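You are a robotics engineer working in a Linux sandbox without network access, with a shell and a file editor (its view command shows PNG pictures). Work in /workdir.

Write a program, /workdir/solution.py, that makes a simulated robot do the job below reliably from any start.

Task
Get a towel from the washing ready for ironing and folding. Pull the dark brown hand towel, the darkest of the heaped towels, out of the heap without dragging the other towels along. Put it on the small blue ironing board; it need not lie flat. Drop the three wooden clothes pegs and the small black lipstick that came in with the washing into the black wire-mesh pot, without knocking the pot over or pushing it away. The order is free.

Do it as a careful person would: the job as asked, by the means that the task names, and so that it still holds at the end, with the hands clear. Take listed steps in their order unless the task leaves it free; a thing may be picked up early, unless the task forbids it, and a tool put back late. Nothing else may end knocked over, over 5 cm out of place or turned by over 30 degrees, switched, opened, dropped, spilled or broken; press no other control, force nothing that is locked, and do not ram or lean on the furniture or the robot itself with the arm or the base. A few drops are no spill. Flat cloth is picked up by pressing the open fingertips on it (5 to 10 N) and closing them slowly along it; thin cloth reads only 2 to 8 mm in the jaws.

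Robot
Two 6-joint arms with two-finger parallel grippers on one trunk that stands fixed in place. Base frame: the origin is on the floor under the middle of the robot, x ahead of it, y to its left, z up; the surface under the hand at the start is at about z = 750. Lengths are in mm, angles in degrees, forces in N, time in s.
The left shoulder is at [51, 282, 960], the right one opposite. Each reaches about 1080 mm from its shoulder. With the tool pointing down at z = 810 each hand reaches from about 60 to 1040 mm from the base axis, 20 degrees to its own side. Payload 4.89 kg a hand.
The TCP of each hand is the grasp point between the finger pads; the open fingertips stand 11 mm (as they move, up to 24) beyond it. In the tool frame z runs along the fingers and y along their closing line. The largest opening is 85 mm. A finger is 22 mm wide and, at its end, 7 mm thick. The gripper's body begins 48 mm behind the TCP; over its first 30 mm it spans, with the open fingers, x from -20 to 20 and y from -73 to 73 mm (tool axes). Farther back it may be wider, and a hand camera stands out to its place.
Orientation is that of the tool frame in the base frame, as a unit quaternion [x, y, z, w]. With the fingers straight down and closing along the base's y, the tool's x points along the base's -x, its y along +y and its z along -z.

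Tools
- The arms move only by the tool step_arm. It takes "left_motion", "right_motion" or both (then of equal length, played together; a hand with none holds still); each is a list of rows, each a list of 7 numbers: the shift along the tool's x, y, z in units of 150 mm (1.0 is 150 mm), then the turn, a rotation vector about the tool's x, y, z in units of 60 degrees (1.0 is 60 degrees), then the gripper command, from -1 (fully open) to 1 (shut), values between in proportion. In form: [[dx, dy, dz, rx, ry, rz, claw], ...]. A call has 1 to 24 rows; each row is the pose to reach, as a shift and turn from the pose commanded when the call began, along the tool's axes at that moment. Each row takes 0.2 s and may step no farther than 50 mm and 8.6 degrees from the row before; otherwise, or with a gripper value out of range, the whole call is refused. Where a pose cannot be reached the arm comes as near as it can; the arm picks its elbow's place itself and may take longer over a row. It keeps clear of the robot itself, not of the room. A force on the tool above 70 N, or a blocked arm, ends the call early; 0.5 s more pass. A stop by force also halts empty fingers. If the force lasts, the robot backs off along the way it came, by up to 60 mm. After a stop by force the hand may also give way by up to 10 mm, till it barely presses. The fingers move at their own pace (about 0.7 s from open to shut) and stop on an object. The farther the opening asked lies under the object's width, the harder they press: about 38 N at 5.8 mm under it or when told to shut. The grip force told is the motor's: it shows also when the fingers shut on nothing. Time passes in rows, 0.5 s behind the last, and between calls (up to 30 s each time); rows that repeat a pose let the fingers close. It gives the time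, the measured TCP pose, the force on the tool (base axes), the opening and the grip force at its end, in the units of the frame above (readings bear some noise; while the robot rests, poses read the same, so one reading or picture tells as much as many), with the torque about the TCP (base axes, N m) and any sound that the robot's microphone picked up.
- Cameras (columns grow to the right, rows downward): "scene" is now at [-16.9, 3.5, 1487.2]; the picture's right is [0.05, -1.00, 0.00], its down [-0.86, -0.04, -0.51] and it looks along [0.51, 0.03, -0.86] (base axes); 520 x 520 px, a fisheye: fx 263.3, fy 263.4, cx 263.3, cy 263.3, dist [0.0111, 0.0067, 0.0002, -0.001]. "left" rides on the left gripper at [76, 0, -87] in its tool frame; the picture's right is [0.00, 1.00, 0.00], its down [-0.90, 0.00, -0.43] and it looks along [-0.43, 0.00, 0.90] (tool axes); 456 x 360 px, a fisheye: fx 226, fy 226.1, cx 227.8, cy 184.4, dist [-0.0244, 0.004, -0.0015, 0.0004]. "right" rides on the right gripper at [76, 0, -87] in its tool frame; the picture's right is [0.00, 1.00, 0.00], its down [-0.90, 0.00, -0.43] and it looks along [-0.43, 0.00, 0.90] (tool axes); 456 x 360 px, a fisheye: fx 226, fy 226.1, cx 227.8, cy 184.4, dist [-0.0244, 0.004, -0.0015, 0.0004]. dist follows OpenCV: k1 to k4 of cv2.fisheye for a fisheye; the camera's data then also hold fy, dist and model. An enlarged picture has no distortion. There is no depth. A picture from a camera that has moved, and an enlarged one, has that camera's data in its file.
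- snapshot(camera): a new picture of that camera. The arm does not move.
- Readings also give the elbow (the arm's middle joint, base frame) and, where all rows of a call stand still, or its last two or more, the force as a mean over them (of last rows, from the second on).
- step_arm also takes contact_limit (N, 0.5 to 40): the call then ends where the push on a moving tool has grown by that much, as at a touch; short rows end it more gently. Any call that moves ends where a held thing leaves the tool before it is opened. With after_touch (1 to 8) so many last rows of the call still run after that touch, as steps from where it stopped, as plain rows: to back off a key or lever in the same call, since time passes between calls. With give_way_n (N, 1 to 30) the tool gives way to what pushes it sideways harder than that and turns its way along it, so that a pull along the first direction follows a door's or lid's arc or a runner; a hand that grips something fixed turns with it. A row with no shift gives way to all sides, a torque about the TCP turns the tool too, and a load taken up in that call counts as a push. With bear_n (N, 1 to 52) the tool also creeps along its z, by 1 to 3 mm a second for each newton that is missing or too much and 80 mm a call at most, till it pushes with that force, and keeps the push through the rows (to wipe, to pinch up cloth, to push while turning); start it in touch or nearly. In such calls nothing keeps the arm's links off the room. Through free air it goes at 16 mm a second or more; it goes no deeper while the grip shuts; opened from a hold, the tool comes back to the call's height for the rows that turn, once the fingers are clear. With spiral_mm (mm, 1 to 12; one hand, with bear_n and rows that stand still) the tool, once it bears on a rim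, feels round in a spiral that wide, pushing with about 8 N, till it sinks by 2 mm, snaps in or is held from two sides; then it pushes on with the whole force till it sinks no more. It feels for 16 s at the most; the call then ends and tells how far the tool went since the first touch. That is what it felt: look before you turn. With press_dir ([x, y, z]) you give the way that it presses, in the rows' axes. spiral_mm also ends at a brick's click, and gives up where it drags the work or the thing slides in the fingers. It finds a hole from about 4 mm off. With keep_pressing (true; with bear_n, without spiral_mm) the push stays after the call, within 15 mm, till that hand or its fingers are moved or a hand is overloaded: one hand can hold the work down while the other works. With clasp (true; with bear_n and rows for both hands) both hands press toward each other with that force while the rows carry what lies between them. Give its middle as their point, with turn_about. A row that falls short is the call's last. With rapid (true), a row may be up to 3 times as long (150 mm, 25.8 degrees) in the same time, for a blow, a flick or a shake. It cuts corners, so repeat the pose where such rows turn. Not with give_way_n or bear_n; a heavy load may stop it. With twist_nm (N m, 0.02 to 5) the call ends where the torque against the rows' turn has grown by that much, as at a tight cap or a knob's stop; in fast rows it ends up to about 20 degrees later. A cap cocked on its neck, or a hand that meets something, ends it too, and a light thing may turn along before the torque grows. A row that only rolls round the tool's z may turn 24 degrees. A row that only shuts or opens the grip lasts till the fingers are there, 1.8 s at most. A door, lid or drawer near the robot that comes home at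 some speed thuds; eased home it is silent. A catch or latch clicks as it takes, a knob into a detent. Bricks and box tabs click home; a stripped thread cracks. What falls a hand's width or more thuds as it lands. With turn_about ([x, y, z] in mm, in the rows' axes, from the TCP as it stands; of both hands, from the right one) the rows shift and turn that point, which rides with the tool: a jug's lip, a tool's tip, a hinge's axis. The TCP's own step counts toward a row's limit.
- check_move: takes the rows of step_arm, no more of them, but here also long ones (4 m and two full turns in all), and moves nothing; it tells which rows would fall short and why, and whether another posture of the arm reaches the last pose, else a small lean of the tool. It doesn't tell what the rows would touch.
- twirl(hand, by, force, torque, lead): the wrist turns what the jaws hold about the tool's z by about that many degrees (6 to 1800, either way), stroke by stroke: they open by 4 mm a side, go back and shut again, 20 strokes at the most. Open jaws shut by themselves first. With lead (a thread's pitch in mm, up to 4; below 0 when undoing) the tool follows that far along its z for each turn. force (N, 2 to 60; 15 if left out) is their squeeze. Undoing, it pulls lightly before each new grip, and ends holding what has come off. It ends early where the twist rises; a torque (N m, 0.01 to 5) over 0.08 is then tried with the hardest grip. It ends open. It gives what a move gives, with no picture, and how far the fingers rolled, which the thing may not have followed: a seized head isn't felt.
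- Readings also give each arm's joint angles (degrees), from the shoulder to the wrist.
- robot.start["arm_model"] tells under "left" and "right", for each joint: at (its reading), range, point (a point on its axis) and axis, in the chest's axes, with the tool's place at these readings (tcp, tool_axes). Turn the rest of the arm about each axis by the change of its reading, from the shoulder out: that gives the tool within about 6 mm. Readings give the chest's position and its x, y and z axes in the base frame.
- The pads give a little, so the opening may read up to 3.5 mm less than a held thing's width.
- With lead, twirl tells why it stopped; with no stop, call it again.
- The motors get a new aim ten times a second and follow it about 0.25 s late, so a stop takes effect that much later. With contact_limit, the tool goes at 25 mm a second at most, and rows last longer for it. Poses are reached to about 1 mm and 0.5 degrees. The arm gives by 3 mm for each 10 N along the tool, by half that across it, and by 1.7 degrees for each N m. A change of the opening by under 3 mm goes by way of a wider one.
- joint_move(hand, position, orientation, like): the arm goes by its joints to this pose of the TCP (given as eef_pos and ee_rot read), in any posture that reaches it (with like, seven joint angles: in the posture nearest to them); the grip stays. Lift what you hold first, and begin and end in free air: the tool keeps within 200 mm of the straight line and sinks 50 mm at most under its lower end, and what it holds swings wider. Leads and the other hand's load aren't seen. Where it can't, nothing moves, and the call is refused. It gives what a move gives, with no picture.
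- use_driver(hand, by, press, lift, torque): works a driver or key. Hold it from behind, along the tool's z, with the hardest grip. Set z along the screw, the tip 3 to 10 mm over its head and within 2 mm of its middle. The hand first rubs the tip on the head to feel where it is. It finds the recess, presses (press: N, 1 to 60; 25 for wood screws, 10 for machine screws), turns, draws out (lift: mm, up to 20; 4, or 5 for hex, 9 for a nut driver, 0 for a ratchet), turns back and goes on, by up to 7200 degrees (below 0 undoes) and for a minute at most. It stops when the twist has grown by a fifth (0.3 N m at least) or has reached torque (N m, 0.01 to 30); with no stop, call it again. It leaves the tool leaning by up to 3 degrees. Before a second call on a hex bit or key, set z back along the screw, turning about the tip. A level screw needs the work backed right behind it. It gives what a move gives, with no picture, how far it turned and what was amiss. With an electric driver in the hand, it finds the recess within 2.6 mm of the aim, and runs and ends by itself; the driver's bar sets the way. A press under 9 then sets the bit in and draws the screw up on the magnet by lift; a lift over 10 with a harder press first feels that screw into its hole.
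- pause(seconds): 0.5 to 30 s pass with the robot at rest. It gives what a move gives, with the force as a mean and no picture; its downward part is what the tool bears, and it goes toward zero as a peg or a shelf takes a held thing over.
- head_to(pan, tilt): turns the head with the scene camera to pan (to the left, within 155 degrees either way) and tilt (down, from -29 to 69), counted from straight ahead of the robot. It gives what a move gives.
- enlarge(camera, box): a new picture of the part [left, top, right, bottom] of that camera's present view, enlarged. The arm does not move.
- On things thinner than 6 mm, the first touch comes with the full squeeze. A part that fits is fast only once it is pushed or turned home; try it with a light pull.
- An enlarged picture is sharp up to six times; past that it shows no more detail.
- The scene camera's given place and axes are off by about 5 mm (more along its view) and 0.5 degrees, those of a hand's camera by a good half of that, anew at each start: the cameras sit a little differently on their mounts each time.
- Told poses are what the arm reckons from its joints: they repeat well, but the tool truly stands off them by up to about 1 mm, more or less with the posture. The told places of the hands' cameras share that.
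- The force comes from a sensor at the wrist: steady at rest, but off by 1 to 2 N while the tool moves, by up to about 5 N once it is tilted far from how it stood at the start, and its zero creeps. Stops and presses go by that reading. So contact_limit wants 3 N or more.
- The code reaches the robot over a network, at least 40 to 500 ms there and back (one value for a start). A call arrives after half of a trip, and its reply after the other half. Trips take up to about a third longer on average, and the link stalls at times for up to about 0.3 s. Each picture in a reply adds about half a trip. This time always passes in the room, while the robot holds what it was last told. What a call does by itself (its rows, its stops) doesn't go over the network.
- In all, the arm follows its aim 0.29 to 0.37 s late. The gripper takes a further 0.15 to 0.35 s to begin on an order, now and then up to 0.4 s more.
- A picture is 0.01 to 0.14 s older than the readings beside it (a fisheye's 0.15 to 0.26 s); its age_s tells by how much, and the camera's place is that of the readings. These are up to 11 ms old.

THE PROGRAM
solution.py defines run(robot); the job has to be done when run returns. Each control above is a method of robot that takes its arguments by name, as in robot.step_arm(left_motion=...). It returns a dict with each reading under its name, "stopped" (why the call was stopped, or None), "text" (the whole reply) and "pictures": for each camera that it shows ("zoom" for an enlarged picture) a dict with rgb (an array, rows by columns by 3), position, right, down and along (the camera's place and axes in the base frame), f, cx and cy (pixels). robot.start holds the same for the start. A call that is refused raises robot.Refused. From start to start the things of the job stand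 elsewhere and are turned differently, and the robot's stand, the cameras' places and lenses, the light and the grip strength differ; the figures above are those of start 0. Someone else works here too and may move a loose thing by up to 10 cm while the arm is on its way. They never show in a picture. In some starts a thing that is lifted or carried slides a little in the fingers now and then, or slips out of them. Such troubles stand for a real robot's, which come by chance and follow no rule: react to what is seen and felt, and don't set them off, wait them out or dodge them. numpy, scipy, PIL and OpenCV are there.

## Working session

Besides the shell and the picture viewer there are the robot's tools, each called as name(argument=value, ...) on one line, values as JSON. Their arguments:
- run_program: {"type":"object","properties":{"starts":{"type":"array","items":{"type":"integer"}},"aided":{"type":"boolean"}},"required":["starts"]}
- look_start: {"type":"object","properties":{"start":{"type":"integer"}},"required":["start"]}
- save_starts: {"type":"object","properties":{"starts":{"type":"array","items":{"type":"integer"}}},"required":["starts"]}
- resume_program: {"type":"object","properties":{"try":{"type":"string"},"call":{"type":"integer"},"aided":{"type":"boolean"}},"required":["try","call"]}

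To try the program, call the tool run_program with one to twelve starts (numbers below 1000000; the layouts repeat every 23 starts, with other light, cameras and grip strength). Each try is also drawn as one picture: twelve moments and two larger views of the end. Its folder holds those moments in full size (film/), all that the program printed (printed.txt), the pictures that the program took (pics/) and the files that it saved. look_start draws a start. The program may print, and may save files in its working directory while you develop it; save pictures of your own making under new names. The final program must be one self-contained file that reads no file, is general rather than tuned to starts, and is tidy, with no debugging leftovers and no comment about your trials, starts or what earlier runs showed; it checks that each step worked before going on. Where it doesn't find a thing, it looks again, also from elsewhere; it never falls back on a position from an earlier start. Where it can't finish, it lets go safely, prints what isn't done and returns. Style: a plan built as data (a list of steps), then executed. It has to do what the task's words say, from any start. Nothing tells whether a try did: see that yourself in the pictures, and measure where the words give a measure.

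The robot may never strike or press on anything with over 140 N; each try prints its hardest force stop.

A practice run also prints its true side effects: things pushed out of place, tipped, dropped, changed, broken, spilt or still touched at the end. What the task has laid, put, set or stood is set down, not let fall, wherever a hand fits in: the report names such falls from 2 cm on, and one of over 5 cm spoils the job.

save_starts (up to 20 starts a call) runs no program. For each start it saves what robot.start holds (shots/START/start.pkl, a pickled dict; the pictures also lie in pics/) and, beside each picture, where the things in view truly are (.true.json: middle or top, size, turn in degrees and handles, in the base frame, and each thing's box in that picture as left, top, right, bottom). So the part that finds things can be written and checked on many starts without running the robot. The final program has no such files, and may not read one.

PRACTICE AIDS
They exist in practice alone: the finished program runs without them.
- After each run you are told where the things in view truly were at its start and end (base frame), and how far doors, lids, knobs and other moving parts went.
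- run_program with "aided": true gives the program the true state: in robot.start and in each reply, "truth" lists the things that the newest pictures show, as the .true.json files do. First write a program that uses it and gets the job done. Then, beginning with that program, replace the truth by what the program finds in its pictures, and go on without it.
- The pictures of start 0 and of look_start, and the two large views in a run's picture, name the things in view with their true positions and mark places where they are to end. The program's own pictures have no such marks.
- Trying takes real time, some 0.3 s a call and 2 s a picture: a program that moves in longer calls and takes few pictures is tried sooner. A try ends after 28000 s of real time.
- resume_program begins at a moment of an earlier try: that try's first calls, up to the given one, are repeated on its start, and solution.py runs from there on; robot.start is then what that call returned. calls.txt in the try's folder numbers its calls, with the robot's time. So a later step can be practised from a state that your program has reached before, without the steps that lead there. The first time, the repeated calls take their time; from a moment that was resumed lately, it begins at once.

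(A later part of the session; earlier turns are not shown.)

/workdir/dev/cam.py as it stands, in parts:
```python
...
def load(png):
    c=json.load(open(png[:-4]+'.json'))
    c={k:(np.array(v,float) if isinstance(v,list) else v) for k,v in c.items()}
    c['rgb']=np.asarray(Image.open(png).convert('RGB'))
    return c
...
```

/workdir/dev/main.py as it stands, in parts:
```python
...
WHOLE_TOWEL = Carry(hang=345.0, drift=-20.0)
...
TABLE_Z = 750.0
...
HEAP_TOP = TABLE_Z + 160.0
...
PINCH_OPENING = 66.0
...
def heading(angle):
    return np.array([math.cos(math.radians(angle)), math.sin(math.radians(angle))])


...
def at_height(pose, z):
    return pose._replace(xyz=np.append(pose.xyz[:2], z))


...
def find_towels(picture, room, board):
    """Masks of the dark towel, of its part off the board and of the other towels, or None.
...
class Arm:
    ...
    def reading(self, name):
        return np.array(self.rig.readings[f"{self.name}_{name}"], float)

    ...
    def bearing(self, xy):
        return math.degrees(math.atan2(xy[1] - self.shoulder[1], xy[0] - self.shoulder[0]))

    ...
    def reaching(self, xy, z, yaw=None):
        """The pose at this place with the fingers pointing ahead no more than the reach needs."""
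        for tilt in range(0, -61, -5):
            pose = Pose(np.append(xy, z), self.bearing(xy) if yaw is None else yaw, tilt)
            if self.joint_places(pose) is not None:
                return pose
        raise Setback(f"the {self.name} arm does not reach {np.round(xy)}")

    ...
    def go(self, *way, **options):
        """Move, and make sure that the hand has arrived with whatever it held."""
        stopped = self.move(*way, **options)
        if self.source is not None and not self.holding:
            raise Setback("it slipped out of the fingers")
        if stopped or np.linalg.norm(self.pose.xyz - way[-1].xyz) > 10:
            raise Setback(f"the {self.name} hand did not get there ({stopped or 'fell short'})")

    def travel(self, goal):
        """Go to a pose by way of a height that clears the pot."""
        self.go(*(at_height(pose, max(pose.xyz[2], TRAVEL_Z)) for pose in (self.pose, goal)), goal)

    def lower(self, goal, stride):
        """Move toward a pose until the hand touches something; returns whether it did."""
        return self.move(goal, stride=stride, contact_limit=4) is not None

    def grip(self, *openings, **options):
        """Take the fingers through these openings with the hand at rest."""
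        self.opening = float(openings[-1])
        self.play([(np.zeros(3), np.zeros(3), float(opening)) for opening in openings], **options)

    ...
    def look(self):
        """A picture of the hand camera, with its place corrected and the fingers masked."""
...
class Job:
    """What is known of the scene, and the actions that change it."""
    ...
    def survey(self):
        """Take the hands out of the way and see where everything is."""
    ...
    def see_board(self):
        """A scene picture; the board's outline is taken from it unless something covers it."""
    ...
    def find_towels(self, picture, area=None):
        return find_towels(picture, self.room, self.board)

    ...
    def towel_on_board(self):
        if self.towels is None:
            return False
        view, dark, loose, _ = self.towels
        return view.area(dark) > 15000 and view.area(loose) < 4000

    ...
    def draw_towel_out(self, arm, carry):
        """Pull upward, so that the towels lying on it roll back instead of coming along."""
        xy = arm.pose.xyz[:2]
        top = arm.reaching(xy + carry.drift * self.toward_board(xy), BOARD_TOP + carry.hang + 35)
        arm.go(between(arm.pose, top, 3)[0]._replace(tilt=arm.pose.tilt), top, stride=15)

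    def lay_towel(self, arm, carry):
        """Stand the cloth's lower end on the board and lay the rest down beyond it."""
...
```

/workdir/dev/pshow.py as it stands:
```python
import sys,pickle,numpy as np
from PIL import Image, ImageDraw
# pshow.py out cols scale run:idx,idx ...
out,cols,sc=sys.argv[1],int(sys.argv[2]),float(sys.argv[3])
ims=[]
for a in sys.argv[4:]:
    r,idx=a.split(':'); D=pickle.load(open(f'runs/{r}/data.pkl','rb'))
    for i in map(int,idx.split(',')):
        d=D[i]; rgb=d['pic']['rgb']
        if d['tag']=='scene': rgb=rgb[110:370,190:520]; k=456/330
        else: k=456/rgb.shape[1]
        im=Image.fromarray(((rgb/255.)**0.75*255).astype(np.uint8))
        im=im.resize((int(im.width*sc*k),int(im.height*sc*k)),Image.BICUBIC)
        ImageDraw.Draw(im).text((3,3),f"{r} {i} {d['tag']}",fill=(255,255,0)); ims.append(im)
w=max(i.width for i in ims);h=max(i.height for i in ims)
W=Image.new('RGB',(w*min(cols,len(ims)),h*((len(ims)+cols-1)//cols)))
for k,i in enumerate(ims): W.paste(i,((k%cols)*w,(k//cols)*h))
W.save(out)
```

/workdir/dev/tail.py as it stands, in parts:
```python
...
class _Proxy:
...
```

```bash
cd /workdir && sed -n 1,130p runs/008_start55/printed.txt | cut -c1-170
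```

```text
#1 r t 3.5 [480.2, -619.9, 1180.4] F [0.3, 0.4, 0.3] gap 85.1 J [-42, -6, 0, 90, 84, 90, -42] 
#2 l t 5.3 [479.6, 360.1, 1179.8] F [0.0, -0.1, 0.1] gap 85.1 J [-10, -12, 0, 95, 83, 90, -10] 
#4 pic0 scene []
    find_board ([657.5, -185.0], [957.5, 302.5], 130697)
    find_towels ([813.0, -392.0], 34552, 34552)
#5 pic1 sceneZ 
    find_pot ([578.0, 443.0], 0.78)
    find_small_things [('clo', [629.0, 257.0], 68), ('clo', [568.0, 94.0], 83), ('clo', [478.0, -205.0], 51), ('lip', [399.0, 163.0], 87)]
    plan_grasp (0.06, 'left', [478.1, -205.5, 773.1], 51, 0, 36.0)
#6 l t 14.2 [477.5, -205.4, 920.6] F [-0.2, 0.2, 0.0] gap 36.5 J [46, 39, 0, 70, 109, 90, 97] 
#7 l t 15.5 [478.6, -205.6, 919.5] F [0.1, 0.0, 0.0] gap 36.5 J [46, 39, 0, 70, 109, 90, 98] 
#8 pic2 left 
    find_pot (None, -0.3)
    find_small_things [('clo', [490.0, -208.0], 50)]
    plan_grasp (0.0, 'left', [489.5, -208.5, 773.1], 50, 0, 36.0)
#9 l t 18.7 [489.4, -208.4, 835.5] F [0.0, -0.1, -0.2] gap 36.5 J [46, 45, 0, 72, 117, 90, 96] 
#10 pic3 left 
    find_pot (None, -0.3)
    find_small_things [('clo', [490.0, -208.0], 50)]
    plan_grasp (0.0, 'left', [489.8, -208.5, 773.1], 50, 0, 36.0)
#11 l t 21.2 [489.5, -208.3, 835.5] F [-0.3, -0.1, 0.1] gap 36.5 J [46, 45, 0, 72, 118, 90, 96] 
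#12 l t 24.4 [489.7, -208.3, 790.6] F [0.1, 0.3, 0.4] gap 36.5 J [46, 48, 0, 74, 122, 90, 96] 
#13 l t 27.3 [490.3, -208.7, 772.8] F [0.0, 0.4, 0.9] gap 36.5 J [46, 50, 0, 74, 124, 90, 96] stopped in row 10 (left hand): the force on the tool changed by as much as w
#14 l t 28.7 [490.4, -208.7, 775.3] F [-0.1, -0.1, -0.1] gap 36.5 J [46, 50, 0, 74, 124, 90, 96] 
#15 l t 30.6 [490.4, -208.7, 775.2] F [-0.2, 0.1, 0.0] gap 13.6 J [46, 50, 0, 74, 124, 90, 95] 
#16 l t 32.6 [489.9, -208.8, 804.5] F [-0.1, 0.0, -0.5] gap 13.6 J [46, 47, 0, 74, 122, 90, 95] 
#17 l t 36.8 [541.3, 127.7, 923.7] F [-1.1, -0.3, -0.6] gap 13.6 J [20, 33, 0, 78, 78, 97, -10] 
#18 l t 39.9 [579.0, 360.0, 922.5] F [0.8, -0.1, -0.8] gap 13.6 J [13, 24, 0, 107, 114, 143, -68] 
#19 pic4 left 
    find_pot (None, 0.55)
Setback in the step to drop clothes peg 1 of 3 into the pot: the pot is not where it was seen.
#20 l t 45.0 [515.8, -54.1, 923.7] F [-0.9, 0.3, -0.5] gap 13.6 J [30, 31, 0, 81, 101, 80, 41] 
#21 l t 47.6 [490.3, -209.2, 919.9] F [-0.5, 0.0, 0.2] gap 13.6 J [46, 41, 0, 67, 108, 90, 95] 
#22 l t 51.9 [490.3, -208.5, 839.8] F [-0.3, -0.1, 0.1] gap 13.6 J [46, 45, 0, 72, 117, 90, 95] 
#23 l t 55.7 [490.3, -208.8, 775.4] F [-0.1, 0.2, 0.2] gap 13.6 J [46, 50, 0, 74, 124, 90, 95] 
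#24 l t 57.3 [490.3, -208.8, 775.4] F [-0.4, 0.2, 0.1] gap 36.5 J [46, 50, 0, 74, 124, 90, 95] 
#25 l t 61.6 [481.1, 219.1, 1113.7] F [-0.2, -0.2, -0.5] gap 36.5 J [9, -6, 0, 100, 94, 90, 21] 
#26 l t 63.7 [480.1, 359.2, 1180.8] F [-0.2, 0.0, -0.1] gap 36.5 J [-10, -12, 0, 95, 83, 90, -10] 
#27 pic5 scene []
    find_board ([652.5, -185.0], [957.5, 300.0], 131253)
    find_towels ([822.0, -396.0], 35136, 35136)
#28 pic6 sceneZ 
    find_pot ([578.0, 443.0], 0.78)
    find_small_things [('clo', [629.0, 257.0], 69), ('clo', [568.0, 95.0], 83), ('clo', [479.0, -206.0], 51), ('lip', [399.0, 163.0], 87)]
    plan_grasp (0.09, 'left', [568.2, 94.7, 773.1], 83, 0, 36.0)
#29 l t 70.1 [567.9, 94.7, 919.6] F [-0.2, 0.3, -0.1] gap 36.5 J [20, 20, 0, 100, 120, 90, 103] 
#30 pic7 left 
    find_pot (None, 0.04)
    find_small_things [('clo', [578.0, 95.0], 82), ('lip', [411.0, 165.0], 90)]
    plan_grasp (0.0, 'left', [578.2, 95.2, 773.1], 82, 0, 36.0)
#31 l t 73.3 [578.4, 95.6, 835.1] F [-0.4, 0.0, -0.2] gap 36.5 J [19, 28, 0, 103, 131, 90, 102] 
#32 pic8 left 
    find_pot (None, -0.3)
    find_small_things [('clo', [578.0, 94.0], 82), ('lip', [412.0, 164.0], -83)]
    plan_grasp (0.0, 'left', [578.3, 94.1, 773.1], 82, 0, 36.0)
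#33 l t 75.7 [578.5, 93.5, 835.1] F [-0.2, -0.1, -0.4] gap 36.5 J [20, 28, 0, 103, 131, 90, 102] 
#34 l t 78.9 [577.9, 94.2, 791.0] F [-0.1, 0.2, 0.1] gap 36.5 J [20, 33, 0, 104, 136, 90, 102] 
#35 l t 81.9 [578.6, 94.3, 772.9] F [-0.3, 0.0, 0.6] gap 36.8 J [20, 34, 0, 105, 139, 90, 102] stopped in row 10 (left hand): the force on the tool changed by as much as 
#36 l t 83.3 [578.5, 94.2, 775.1] F [-0.3, -0.2, -0.1] gap 36.5 J [20, 34, 0, 105, 139, 90, 102] 
#37 l t 85.2 [578.4, 94.2, 775.0] F [-0.4, 0.4, -0.3] gap 13.6 J [20, 34, 0, 105, 139, 90, 102] 
#38 l t 87.1 [578.7, 94.3, 805.2] F [-0.3, 0.2, -0.3] gap 13.6 J [19, 31, 0, 104, 135, 90, 102] 
#39 l t 91.3 [578.0, 227.8, 922.0] F [-1.6, 0.0, -0.8] gap 13.6 J [6, 28, 0, 85, 86, 89, 2] 
#40 l t 95.2 [578.5, 359.8, 923.1] F [0.9, 0.2, -1.4] gap 13.6 J [13, 24, 0, 107, 113, 143, -68] 
#41 pic9 left 
    find_pot (None, 0.55)
Setback in the step to drop clothes peg 1 of 3 into the pot: the pot is not where it was seen.
#42 l t 100.1 [578.0, 196.6, 923.2] F [-1.4, 0.1, -0.6] gap 13.6 J [6, 24, 0, 91, 95, 82, 20] 
#43 l t 103.5 [578.7, 94.0, 920.1] F [-0.1, 0.1, -0.2] gap 13.6 J [20, 22, 0, 98, 120, 90, 102] 
#44 l t 107.8 [577.5, 93.9, 842.9] F [-0.2, 0.1, -0.4] gap 13.6 J [20, 28, 0, 102, 129, 90, 102] 
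#45 l t 111.9 [579.4, 93.9, 775.4] F [-0.4, 0.5, 0.5] gap 13.6 J [20, 34, 0, 104, 139, 90, 102] stopped in row 15 (left hand): the force on the tool changed by as much as
#46 l t 113.6 [579.4, 93.9, 775.4] F [0.0, 0.4, 0.0] gap 36.5 J [20, 34, 0, 104, 139, 90, 102] 
#47 l t 117.8 [480.9, 359.9, 1180.5] F [0.0, -0.1, -0.7] gap 36.5 J [-10, -12, 0, 95, 84, 90, -10] 
#48 l t 119.0 [479.9, 359.9, 1179.1] F [0.2, 0.1, -0.3] gap 36.5 J [-10, -12, 0, 95, 83, 90, -10] 
#49 pic10 scene []
    find_board ([657.5, -185.0], [957.5, 300.0], 130081)
    find_towels ([816.0, -391.0], 34040, 34040)
#50 pic11 sceneZ 
    find_pot ([578.0, 443.0], 0.78)
    find_small_things [('clo', [629.0, 256.0], 68), ('clo', [570.0, 95.0], 83), ('clo', [479.0, -206.0], 51), ('lip', [399.0, 163.0], 87)]
    plan_grasp (0.08, 'left', [628.6, 256.4, 773.1], 68, 0, 36.0)
#51 l t 125.1 [629.9, 256.6, 921.2] F [0.1, 0.0, 0.0] gap 36.5 J [3, 19, 0, 101, 121, 90, 72] 
#52 pic12 left 
    find_pot (None, 0.09)
    find_small_things [('clo', [641.0, 260.0], 67)]
    plan_grasp (0.21, 'left', [640.7, 260.1, 774.1], 67, 0, 25.0)
#53 l t 128.2 [640.0, 260.6, 835.1] F [-0.1, -0.2, -0.4] gap 24.3 J [2, 27, 0, 104, 131, 90, 69] 
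#54 pic13 left 
    find_pot (None, -0.12)
    find_small_things [('clo', [640.0, 260.0], 67)]
    plan_grasp (0.2, 'left', [640.4, 259.9, 774.1], 67, 0, 25.0)
#55 l t 130.6 [641.2, 259.5, 834.5] F [-0.1, 0.1, -0.2] gap 24.3 J [3, 27, 0, 105, 132, 90, 69] 
#56 l t 133.6 [639.7, 259.4, 792.6] F [0.1, 0.0, 0.2] gap 24.3 J [3, 31, 0, 106, 137, 90, 69] 
#57 l t 136.5 [641.0, 260.0, 774.2] F [-0.1, 0.3, 0.6] gap 24.3 J [2, 33, 0, 106, 139, 90, 69] stopped in row 10 (left hand): the force on the tool changed by as much as 
#58 l t 138.0 [640.6, 259.8, 774.9] F [-0.3, 0.2, -0.1] gap 24.3 J [3, 33, 0, 107, 140, 90, 69] 
#59 l t 139.7 [640.5, 259.8, 774.9] F [-0.2, 0.1, 0.1] gap 13.6 J [3, 33, 0, 107, 140, 90, 69] 
#60 l t 141.6 [640.5, 259.9, 805.5] F [-0.1, -0.1, -0.6] gap 13.6 J [2, 30, 0, 106, 136, 90, 69] 
#61 l t 145.8 [606.6, 314.7, 921.3] F [-1.3, -0.5, -0.9] gap 13.6 J [1, 30, 0, 82, 84, 99, -15] 
#62 l t 149.2 [577.6, 359.8, 923.7] F [1.1, -0.3, -1.1] gap 13.6 J [13, 24, 0, 107, 113, 143, -68] 
#63 pic14 left 
    find_pot (None, 0.54)
Setback in the step to drop clothes peg 1 of 3 into the pot: the pot is not where it was seen.
#64 l t 154.2 [619.9, 293.8, 923.3] F [-1.1, 0.1, -0.7] gap 14.1 J [-2, 24, 0, 90, 97, 86, 11] 
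#65 l t 157.3 [640.9, 259.1, 920.4] F [-0.1, 0.0, -0.3] gap 14.1 J [3, 21, 0, 99, 120, 90, 70] 
#66 l t 161.5 [640.5, 259.3, 842.7] F [0.1, -0.3, 0.0] gap 14.1 J [3, 26, 0, 104, 131, 90, 69] 
#67 l t 165.6 [641.0, 259.6, 775.5] F [0.6, 0.2, 1.1] gap 13.6 J [3, 33, 0, 106, 140, 90, 69] 
#68 l t 167.2 [640.8, 259.9, 774.5] F [0.0, -0.1, 0.1] gap 36.5 J [3, 33, 0, 106, 140, 90, 70] 
#69 l t 171.3 [480.2, 361.0, 1181.0] F [0.0, -0.3, -0.1] gap 36.5 J [-10, -12, 0, 95, 83, 90, -10] 
#70 pic15 scene []
    find_board ([655.0, -185.0], [957.5, 302.5], 130912)
    find_towels ([819.0, -393.0], 34848, 34848)
#71 pic16 sceneZ 
    find_pot ([578.0, 443.0], 0.79)
    find_small_things [('clo', [630.0, 256.0], 67), ('clo', [479.0, -206.0], 51), ('clo', [570.0, 94.0], 82), ('lip', [399.0, 163.0], 87)]
    plan_grasp (0.11, 'left', [570.5, 94.1, 773.1], -98, 0, 36.0)
#72 l t 178.1 [572.0, 93.3, 920.8] F [-0.2, -0.1, 0.3] gap 36.5 J [20, 21, 0, 99, 120, 90, -78] 
#73 pic17 left 
    find_pot (None, -0.3)
    find_small_things [('clo', [579.0, 89.0], 81), ('lip', [410.0, 158.0], 89)]
    plan_grasp (0.0, 'left', [579.2, 89.0, 773.1], -99, 0, 36.0)
#74 l t 181.1 [579.1, 88.7, 834.8] F [-0.1, -0.3, 0.0] gap 36.5 J [20, 29, 0, 102, 131, 90, -79] 
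#75 pic18 left 
    find_pot (None, -0.3)
    find_small_things [('clo', [579.0, 91.0], 82), ('lip', [410.0, 158.0], 89)]
    plan_grasp (0.0, 'left', [579.1, 90.6, 773.1], -98, 0, 36.0)
#76 l t 183.7 [579.2, 91.1, 835.0] F [-0.3, -0.3, -0.2] gap 36.5 J [20, 28, 0, 102, 131, 90, -79] 
#77 l t 186.7 [578.7, 90.5, 790.6] F [-0.1, 0.1, -0.3] gap 36.5 J [20, 33, 0, 103, 136, 90, -78] 
#78 l t 189.6 [579.0, 90.8, 772.8] F [-0.2, -0.3, 0.4] gap 36.8 J [20, 35, 0, 104, 139, 90, -78] stopped in row 10 (left hand): the force on the tool changed by as much a
#79 l t 191.1 [579.2, 90.8, 775.1] F [-0.1, -0.1, -0.3] gap 36.8 J [20, 34, 0, 104, 139, 90, -78] 
#80 l t 192.9 [579.1, 90.8, 775.1] F [0.1, 0.0, -0.2] gap 13.6 J [20, 34, 0, 104, 139, 90, -78] 
#81 l t 194.8 [579.4, 90.7, 805.3] F [-0.1, -0.1, -0.7] gap 13.6 J [20, 31, 0, 103, 135, 90, -78] 
```

```bash
cd /workdir && grep -n "find_pot" runs/008_start55/printed.txt | awk '{print $3,$4,$5,$6}' | sort | uniq -c | sort -rn | head -20; python dev/pshow.py v/a.png 3 1.15 008_start55:4,9,14 008_start48:4,5 008_start51:4
```

```text
     14 (None, -0.3)  
     13 ([578.0, 443.0], 0.78) 
      7 (None, 0.55)  
      7 (None, 0.54)  
      4 ([576.0, 443.0], 0.78) 
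      3 ([578.0, 443.0], 0.79) 
      3 (None, 0.34)  
      2 ([588.0, 440.0], 0.85) 
      2 ([578.0, 443.0], 0.77) 
      2 (None, 0.56)  
      2 (None, 0.4)  
      2 (None, 0.32)  
      2 (None, 0.09)  
      2 (None, -0.22)  
      2 (None, -0.12)  
      1 ([590.0, 440.0], 0.85) 
      1 ([587.0, 446.0], 0.6) 
      1 ([587.0, 446.0], 0.57) 
      1 ([586.0, 444.0], 0.61) 
      1 (None, 0.53)  
```

View /workdir/v/a.png

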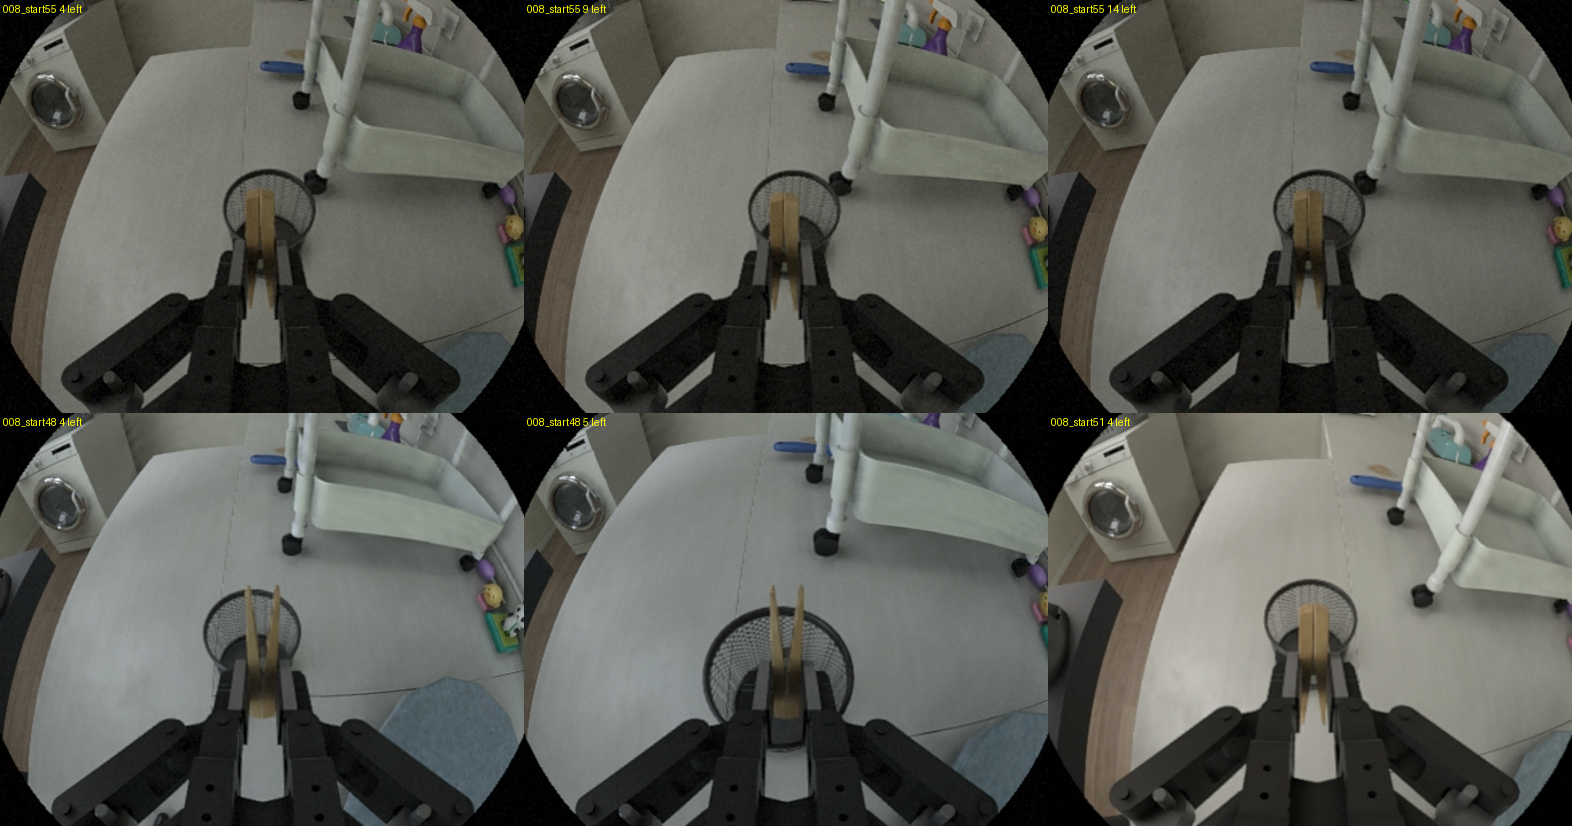

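```bash
cd /workdir && python dev/t8.py 008_start63:27,29,31,33 008_start49:28,30,32,34 008_start66:27,29,31,33 && cp v/a.png v/b.png; ls runs/008_start63 runs/008_start63/film
```

```text
runs/008_start63:
calls.txt
data.pkl
film
film.png
pics
printed.txt
solution.py

runs/008_start63/film:
00_0s.png
01_19s.png
02_41s.png
03_62s.png
04_94s.png
05_108s.png
06_135s.png
07_160s.png
08_198s.png
09_237s.png
10_269s.png
11_295s.png
```

View /workdir/v/b.png

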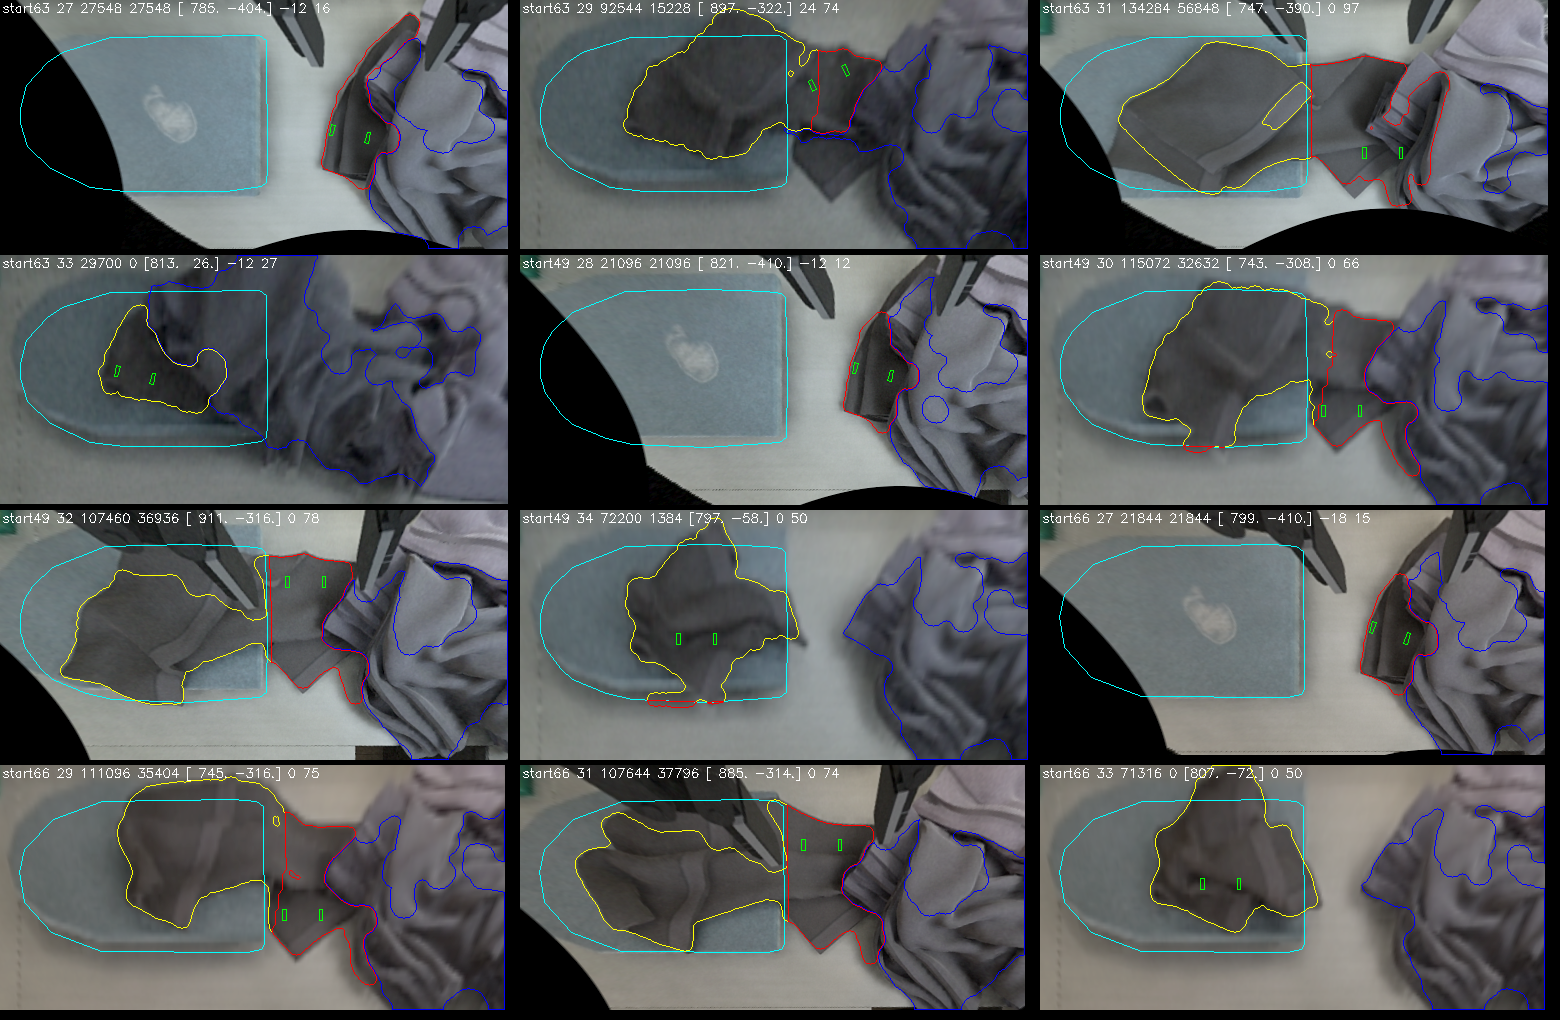

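View /workdir/runs/008_start63/film.png

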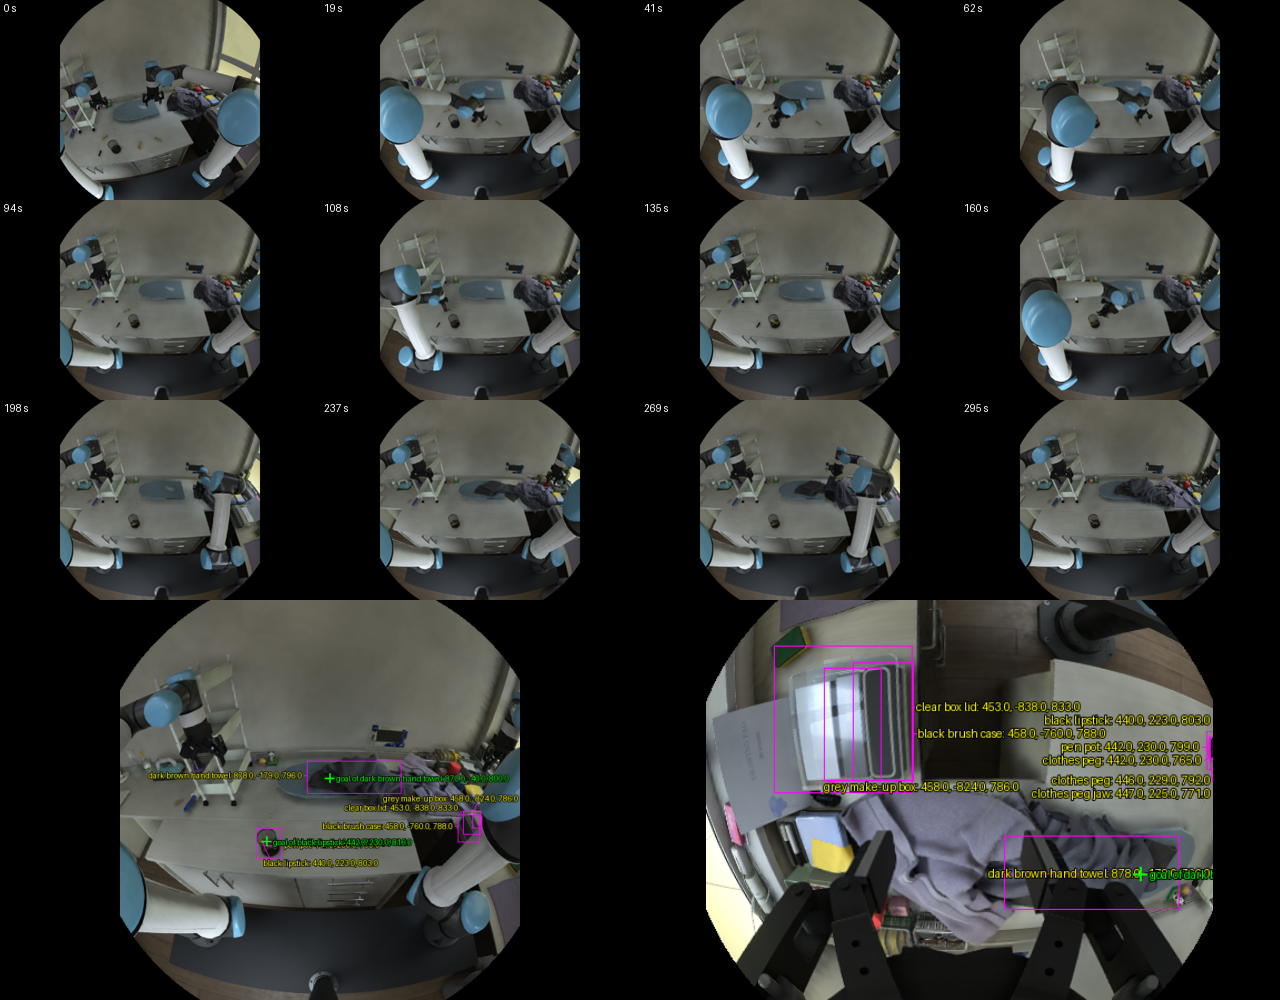

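```bash
cd /workdir && python - <<'EOF'
import pickle
S=list(range(24,36))
keys={}
for s in S:
    d=pickle.load(open(f'shots/{s}/start.pkl','rb'))
    keys[s]=tuple(d['pictures']['scene']['position'].round(1).tolist()) if hasattr(d['pictures']['scene']['position'],'round') else tuple(d['pictures']['scene']['position'])
print(keys)
V=[(770,5,7),(770,11,7),(770,17,7),(770,25,7),(800,5,7),(800,11,7),(800,17,7),(800,25,7),(800,11,10),(800,20,10),(830,8,7),(830,16,7)]
open('dev/exp1.py','w').write(f'''
KEYS={ {keys[s]:v for s,v in zip(S,V)} }
def run(robot):
    p=_Proxy(robot); job=Job(p)
    pos=np.array(robot.start['pictures']['scene']['position'])
    key=min(KEYS,key=lambda k:np.linalg.norm(pos-k)); x,off,force=KEYS[key]
    t=[t for t in robot.start['truth'] if 'dark brown' in t['name']][0]
    d=np.round((np.array(t['centre'][:2])-(838,-501))/50)*50
    yaw={{770:-6,800:-15,830:-24}}[x]
    edge=np.array([x,{{770:-368,800:-373.5,830:-385}}[x]])+d
    xy=edge+(off-37)*heading(yaw+90)
    print('VARIANT',x,off,force,d,xy)
    try:
        job.survey()
        arm=job.right
        arm.opening=PINCH_OPENING
        c=np.array([813,-442])+d
        arm.travel(arm.reaching(c-60*heading(arm.bearing(c)),HEAP_TOP+90)); job.find_towels(arm.look())
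        pose=arm.reaching(xy,HEAP_TOP,yaw)
        arm.go(at_height(pose,HEAP_TOP+20),pose)
        arm.lower(at_height(pose,TABLE_Z+5),stride=5)
        arm.look()
        arm.grip(PINCH_OPENING,*np.linspace(PINCH_OPENING,0,11),0,0,0,bear_n=force)
        arm.source=arm.pose
        print('GAP',arm.reading('finger_gap'))
        job.draw_towel_out(arm,WHOLE_TOWEL); job.see_board(); job.lay_towel(arm,WHOLE_TOWEL); job.survey()
    except Setback as e: print('Setback',e)
    finally:
        _pickle.dump(p.data,open('data.pkl','wb'))
    print('RESULT',x,off,force,job.towel_on_board())
''')
EOF
cp solution.py dev/solution_008.py; cat dev/main.py dev/tail.py dev/exp1.py > solution.py; python -c "import solution"
```

```text
{24: (-2.5, -2.7, 1506.0), 25: (5.4, -17.0, 1528.3), 26: (-2.0, 17.8, 1510.3), 27: (-19.9, 8.7, 1484.9), 28: (3.1, 16.0, 1520.7), 29: (-6.0, -14.0, 1502.4), 30: (-26.1, 13.8, 1480.2), 31: (7.7, -8.3, 1532.0), 32: (7.1, -4.7, 1529.1), 33: (-20.4, 17.1, 1485.9), 34: (4.6, -3.3, 1520.9), 35: (-28.4, -1.1, 1477.2)}
```

run_program(starts=[24,25,26,27,28,29,30,31,32,33,34,35], aided=true)

```text
start 24: the program ran to its end; ended at 29 s after 12 calls; force stops 0; side effects: hand towel dark is still touched; picture: runs/009_start24/film.png
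truly, at the start (base frame, mm): dark brown hand towel middle [888.0, -501.0, 763.0], its own corners [[971.0, -634.0, 753.0], [686.0, -534.0, 754.0], [736.0, -584.0, 754.0], [949.0, -659.0, 759.0]], 27% lying open; table ironing board top [870.0, -40.0, 800.0], turned -90.0 degrees; clothes peg middle [527.0, -238.0, 755.0], turned 11.0 degrees; pen pot middle [529.0, 317.0, 799.0], turned 3.0 degrees; clothes peg middle [460.0, 130.0, 755.0], turned 69.0 degrees; clothes peg middle [569.0, -88.0, 755.0], turned -24.0 degrees; black lipstick middle [586.0, 208.0, 757.0], turned -124.0 degrees; clothes peg jaw middle [523.0, -246.0, 755.0], turned to -0.0 degrees (shut 0.0, open 17.0); clothes peg jaw middle [465.0, 122.0, 755.0], turned to -0.0 degrees (shut 0.0, open 17.0); slate grey hand towel middle [766.0, -573.0, 816.0], its own corners [[920.0, -529.0, 837.0], [568.0, -546.0, 735.0], [609.0, -687.0, 819.0], [939.0, -715.0, 753.0]], 26% lying open; clothes peg jaw middle [561.0, -93.0, 755.0], turned to -0.0 degrees (shut 0.0, open 17.0)
truly, at the end (base frame, mm): dark brown hand towel middle [889.0, -497.0, 764.0], its own corners [[971.0, -634.0, 753.0], [691.0, -532.0, 753.0], [739.0, -566.0, 760.0], [949.0, -659.0, 759.0]], 26% lying open; table ironing board top [870.0, -40.0, 800.0], turned -90.0 degrees; clothes peg middle [527.0, -238.0, 755.0], turned 11.0 degrees; pen pot middle [529.0, 317.0, 799.0], turned 3.0 degrees; clothes peg middle [460.0, 130.0, 755.0], turned 69.0 degrees; clothes peg middle [569.0, -88.0, 755.0], turned -24.0 degrees; black lipstick middle [586.0, 208.0, 757.0], turned -124.0 degrees; slate grey hand towel middle [766.0, -572.0, 815.0], its own corners [[921.0, -528.0, 837.0], [568.0, -546.0, 735.0], [609.0, -687.0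, 819.0], [939.0, -715.0, 753.0]], 26% lying open; dark mauve bath towel middle [793.0, -644.0, 792.0], its own corners [[975.0, -520.0, 778.0], [635.0, -786.0, 753.0], [578.0, -709.0, 808.0], [907.0, -440.0, 850.0]], 11% lying open; mauve grey bath towel middle [834.0, -720.0, 827.0], its own corners [[1008.0, -531.0, 808.0], [583.0, -765.0, 810.0], [626.0, -839.0, 808.0], [975.0, -515.0, 881.0]], 13% lying open; clothes peg jaw middle [523.0, -246.0, 755.0], turned to -0.0 degrees (shut 0.0, open 17.0); white slotted basket middle [1076.0, -676.0, 792.0], turned -92.0 degrees; black glasses case middle [1099.0, -676.0, 775.0], turned -92.0 degrees; table ironing board middle [870.0, 10.0, 775.0], turned -90.0 degrees; rose gold glasses middle [1103.0, -673.0, 824.0], turned -92.0 degrees; clothes peg jaw middle [561.0, -93.0, 755.0], turned to -0.0 degrees (shut 0.0, open 17.0)
truly, parts that move: clothes peg jaw turns from 0 (shut) to 17 (open) degrees: -0 at the start, -0 to -0 on the way, -0 at the end; clothes peg jaw turns from 0 (shut) to 17 (open) degrees: -0 at the start, -0 to -0 on the way, -0 at the end; clothes peg jaw turns from 0 (shut) to 17 (open) degrees: -0 at the start, -0 to -0 on the way, -0 at the end; clothes peg jaw turns from 0 (shut) to 17 (open) degrees: -0 at the start, -0 to -0 on the way, -0 at the end; clear box lid turns from 0 (shut) to 100 (open) degrees: -0 at the start, -0 to -0 on the way, -0 at the end
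VARIANT 770 5 7 [50.  0.] [ 816.65508918 -399.82470065]
#1 r t 3.0 [480.0, -620.1, 1179.9] F [-0.2, 1.0, 0.0] gap 85.3 J [-42, -6, 0, 90, 84, 90, -42] 
#2 l t 5.2 [479.6, 359.7, 1180.1] F [0.3, -0.7, -0.2] gap 85.3 J [-10, -12, 0, 95, 83, 90, -10] 
#4 pic0 scene [('dark brown', [888, -501, 763])]
    find_board ([710.0, -245.0], [1030.0, 255.0], 140728)
    find_towels ([890.0, -457.0], 35428, 35428)
#5 pic1 sceneZ 
    find_pot ([527.0, 317.0], 0.82)
    find_small_things [('clo', [460.0, 127.0], 69), ('clo', [523.0, -245.0], 12), ('clo', [561.0, -92.0], -25), ('lip', [586.0, 207.0], 55), ('lip', [714.0, 488.0], 38)]
#6 r t 11.6 [802.9, -440.3, 999.4] F [0.2, -0.2, -0.2] gap 66.3 J [-12, 35, 0, 65, 100, 90, -10] 
#7 pic2 right [('dark brown', [888, -501, 763]), ('slate grey', [766, -573, 816]), ('dark mauve', [793, -644, 792]), ('mauve grey', [834, -720, 827])]
    find_towels ([839.0, -418.0], 22056, 22056)
#8 r t 13.9 [816.0, -400.1, 910.5] F [0.1, 0.5, 0.2] gap 66.3 J [-9, 40, 0, 69, 109, 90, -3] 
#9 r t 18.0 [816.7, -400.1, 832.6] F [-0.1, 0.0, -0.4] gap 66.0 J [-9, 45, 0, 73, 118, 90, -3] 
#10 r t 21.3 [817.4, -400.0, 783.4] F [-0.5, 0.7, 3.1] gap 66.3 J [-8, 48, 0, 75, 124, 91, -3] stopped in row 13 (right hand): the force on the tool changed by as much as was asked; the commanded pose now lies on the row's line, as far along as the tool g
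#11 pic3 right [('dark brown', [888, -501, 763]), ('slate grey', [766, -573, 816]), ('dark mauve', [793, -644, 792]), ('mauve grey', [834, -720, 827])]
Setback the robot refused: the controller broke the call off; the robot may have moved
RESULT 770 5 7 False

start 25: the program ran to its end; ended at 57 s after 26 calls; force stops 0; side effects: none; picture: runs/009_start25/film.png
truly, at the start (base frame, mm): dark brown hand towel middle [838.0, -451.0, 763.0], its own corners [[921.0, -584.0, 753.0], [636.0, -484.0, 754.0], [686.0, -534.0, 754.0], [899.0, -609.0, 759.0]], 27% lying open; table ironing board top [820.0, 10.0, 800.0], turned -90.0 degrees; clothes peg middle [380.0, -138.0, 755.0], turned 42.0 degrees; pen pot middle [600.0, 344.0, 799.0], turned 168.0 degrees; clothes peg middle [579.0, 89.0, 755.0], turned -84.0 degrees; clothes peg middle [398.0, 141.0, 755.0], turned -150.0 degrees; black lipstick middle [496.0, 141.0, 757.0], turned 68.0 degrees; cream trolley middle [838.0, 625.0, 1132.0], turned -90.0 degrees; clothes peg jaw middle [570.0, 94.0, 755.0], turned to -0.0 degrees (shut 0.0, open 17.0); trolley castor middle [657.0, 533.0, 778.0], turned to 0.0 degrees (shut 0.0, open 360.0); trolley wheel middle [652.0, 533.0, 765.0], turned to 0.0 degrees (shut 0.0, open 360.0); table ironing board middle [820.0, 60.0, 775.0], turned -90.0 degrees; clothes peg jaw middle [381.0, -148.0, 755.0], turned to -0.0 degrees (shut 0.0, open 17.0); clothes peg jaw middle [399.0, 150.0, 755.0], turned to -0.0 degrees (shut 0.0, open 17.0)
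truly, at the end (base frame, mm): dark brown hand towel middle [817.0, -30.0, 839.0], its own corners [[755.0, -80.0, 804.0], [710.0, -58.0, 804.0], [755.0, -96.0, 864.0], [799.0, -99.0, 806.0]], 16% lying open; table ironing board top [820.0, 10.0, 800.0], turned -90.0 degrees; clothes peg middle [380.0, -138.0, 755.0], turned 42.0 degrees; pen pot middle [600.0, 344.0, 799.0], turned 168.0 degrees; clothes peg middle [579.0, 89.0, 755.0], turned -84.0 degrees; clothes peg middle [398.0, 141.0, 755.0], turned -150.0 degrees; black lipstick middle [496.0, 141.0, 757.0], turned 68.0 degrees; clear box lid middle [403.0, -788.0, 833.0], turned to -0.0 degrees (shut 0.0, open 100.0); black brush case middle [408.0, -710.0, 788.0], turned -90.0 degrees; grey make-up box middle [408.0, -774.0, 786.0], turned -90.0 degrees; clear storage box middle [405.0, -788.0, 790.0], turned -90.0 degrees
truly, parts that move: clothes peg jaw turns from 0 (shut) to 17 (open) degrees: -0 at the start, -0 to -0 on the way, -0 at the end; trolley castor turns from 0 (shut) to 360 (open) degrees: 0 at the start, 0 to 0 on the way, 0 at the end; trolley wheel turns from 0 (shut) to 360 (open) degrees: 0 at the start, 0 to 0 on the way, 0 at the end; clothes peg jaw turns from 0 (shut) to 17 (open) degrees: -0 at the start, -0 to -0 on the way, -0 at the end; clothes peg jaw turns from 0 (shut) to 17 (open) degrees: -0 at the start, -0 to -0 on the way, -0 at the end; clear box lid turns from 0 (shut) to 100 (open) degrees: -0 at the start, -0 to -0 on the way, -0 at the end; top white drawer unit drawer slides from 0 (shut) to 475 (open) mm: 0 at the start, 0 to 0 on the way, 0 at the end; clothes peg jaw turns from 0 (shut) to 17 (open) degrees: -0 at the start, -0 to -0 on the way, -0 at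 the end
]
    find_towels ([792.0, -370.0], 21500, 21500)
#8 r t 12.7 [767.8, -343.0, 910.2] F [-0.2, -0.7, 0.7] gap 66.4 J [-5, 34, 0, 80, 114, 90, 1] 
#9 r t 16.6 [767.3, -343.2, 832.2] F [-0.3, -0.3, 0.8] gap 65.9 J [-5, 40, 0, 83, 123, 90, 1] 
#10 r t 19.7 [767.8, -343.7, 785.1] F [-0.9, 0.2, 2.6] gap 66.4 J [-5, 43, 0, 85, 129, 90, 1] stopped in row 12 (right hand): the force on the tool changed by as much as was asked; the commanded pose now lies on the row's line, as far along as the tool g
#11 pic3 right [('dark brown', [838, -451, 763]), ('slate grey', [716, -523, 816]), ('dark mauve', [743, -594, 792]), ('mauve grey', [784, -670, 827])]
#12 r t 25.5 [767.6, -345.3, 790.2] F [-0.4, -4.6, 7.6] gap 15.5 J [-5, 43, 0, 85, 129, 90, 2] 
GAP 15.5
#13 r t 29.4 [767.2, -357.2, 1017.6] F [-0.4, -0.3, -2.7] gap 14.8 J [-6, 30, 0, 70, 100, 90, -6] 
#14 r t 32.5 [763.6, -364.0, 1180.1] F [-0.9, 0.0, -1.6] gap 14.8 J [-6, 30, 0, 46, 76, 90, -11] 
#15 pic4 scene [('dark brown', [786, -366, 1023]), ('slate grey', [713, -514, 805])]
    find_board ([672.5, -195.0], [982.5, 305.0], 137606)
#16 r t 35.4 [768.6, -97.2, 1179.7] F [-0.5, -0.4, -1.1] gap 14.4 J [14, 40, 0, 31, 76, 89, -10] 
#17 r t 39.4 [793.7, 46.0, 934.8] F [-0.8, -0.3, 0.6] gap 14.4 J [24, 60, 0, 30, 89, 90, -9] 
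#18 r t 41.4 [797.4, 59.1, 921.3] F [-0.9, -0.3, 0.9] gap 14.4 J [24, 63, 0, 26, 89, 90, -9] 
#19 r t 44.9 [796.8, 59.7, 862.4] F [-1.4, 0.2, 2.4] gap 14.4 J [24, 63, 0, 34, 97, 90, -8] stopped in row 15 (right hand): the force on the tool changed by as much as was asked; the commanded pose now lies on the row's line, as far along as the tool g
#20 r t 47.0 [796.7, 59.8, 870.1] F [-1.0, 0.3, 0.6] gap 14.4 J [24, 63, 0, 34, 97, 90, -9] 
#21 r t 48.9 [797.2, 60.1, 869.4] F [-1.0, -0.5, 0.4] gap 66.4 J [24, 63, 0, 33, 96, 90, -9] 
#22 r t 51.1 [796.8, 58.7, 980.2] F [-0.3, -0.7, 0.3] gap 66.8 J [24, 57, 0, 30, 92, 89, -9] 
#23 r t 55.0 [543.2, -485.6, 1137.3] F [-0.1, -0.4, 0.4] gap 66.8 J [-24, -4, 0, 95, 92, 89, -31] 
#24 r t 56.8 [481.2, -620.4, 1180.1] F [-0.8, 0.2, 0.6] gap 66.8 J [-42, -6, 0, 90, 84, 90, -42] 
#25 pic5 scene [('dark brown', [817, -30, 839])]
    find_board ([672.5, -197.5], [985.0, 305.0], 126338)
    find_towels ([908.0, -38.0], 62304, 0)
#26 pic6 sceneZ 
    find_pot ([611.0, 344.0], 0.84)
    find_small_things [('clo', [385.0, -143.0], 42), ('clo', [582.0, 87.0], -86), ('clo', [406.0, 145.0], 31), ('lip', [504.0, 141.0], 66), ('lip', [677.0, 541.0], 41)]
RESULT 770 11 7 True

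start 26: the program ran to its end; ended at 34 s after 13 calls; force stops 0; side effects: hand towel dark is still touched; picture: runs/009_start26/film.png
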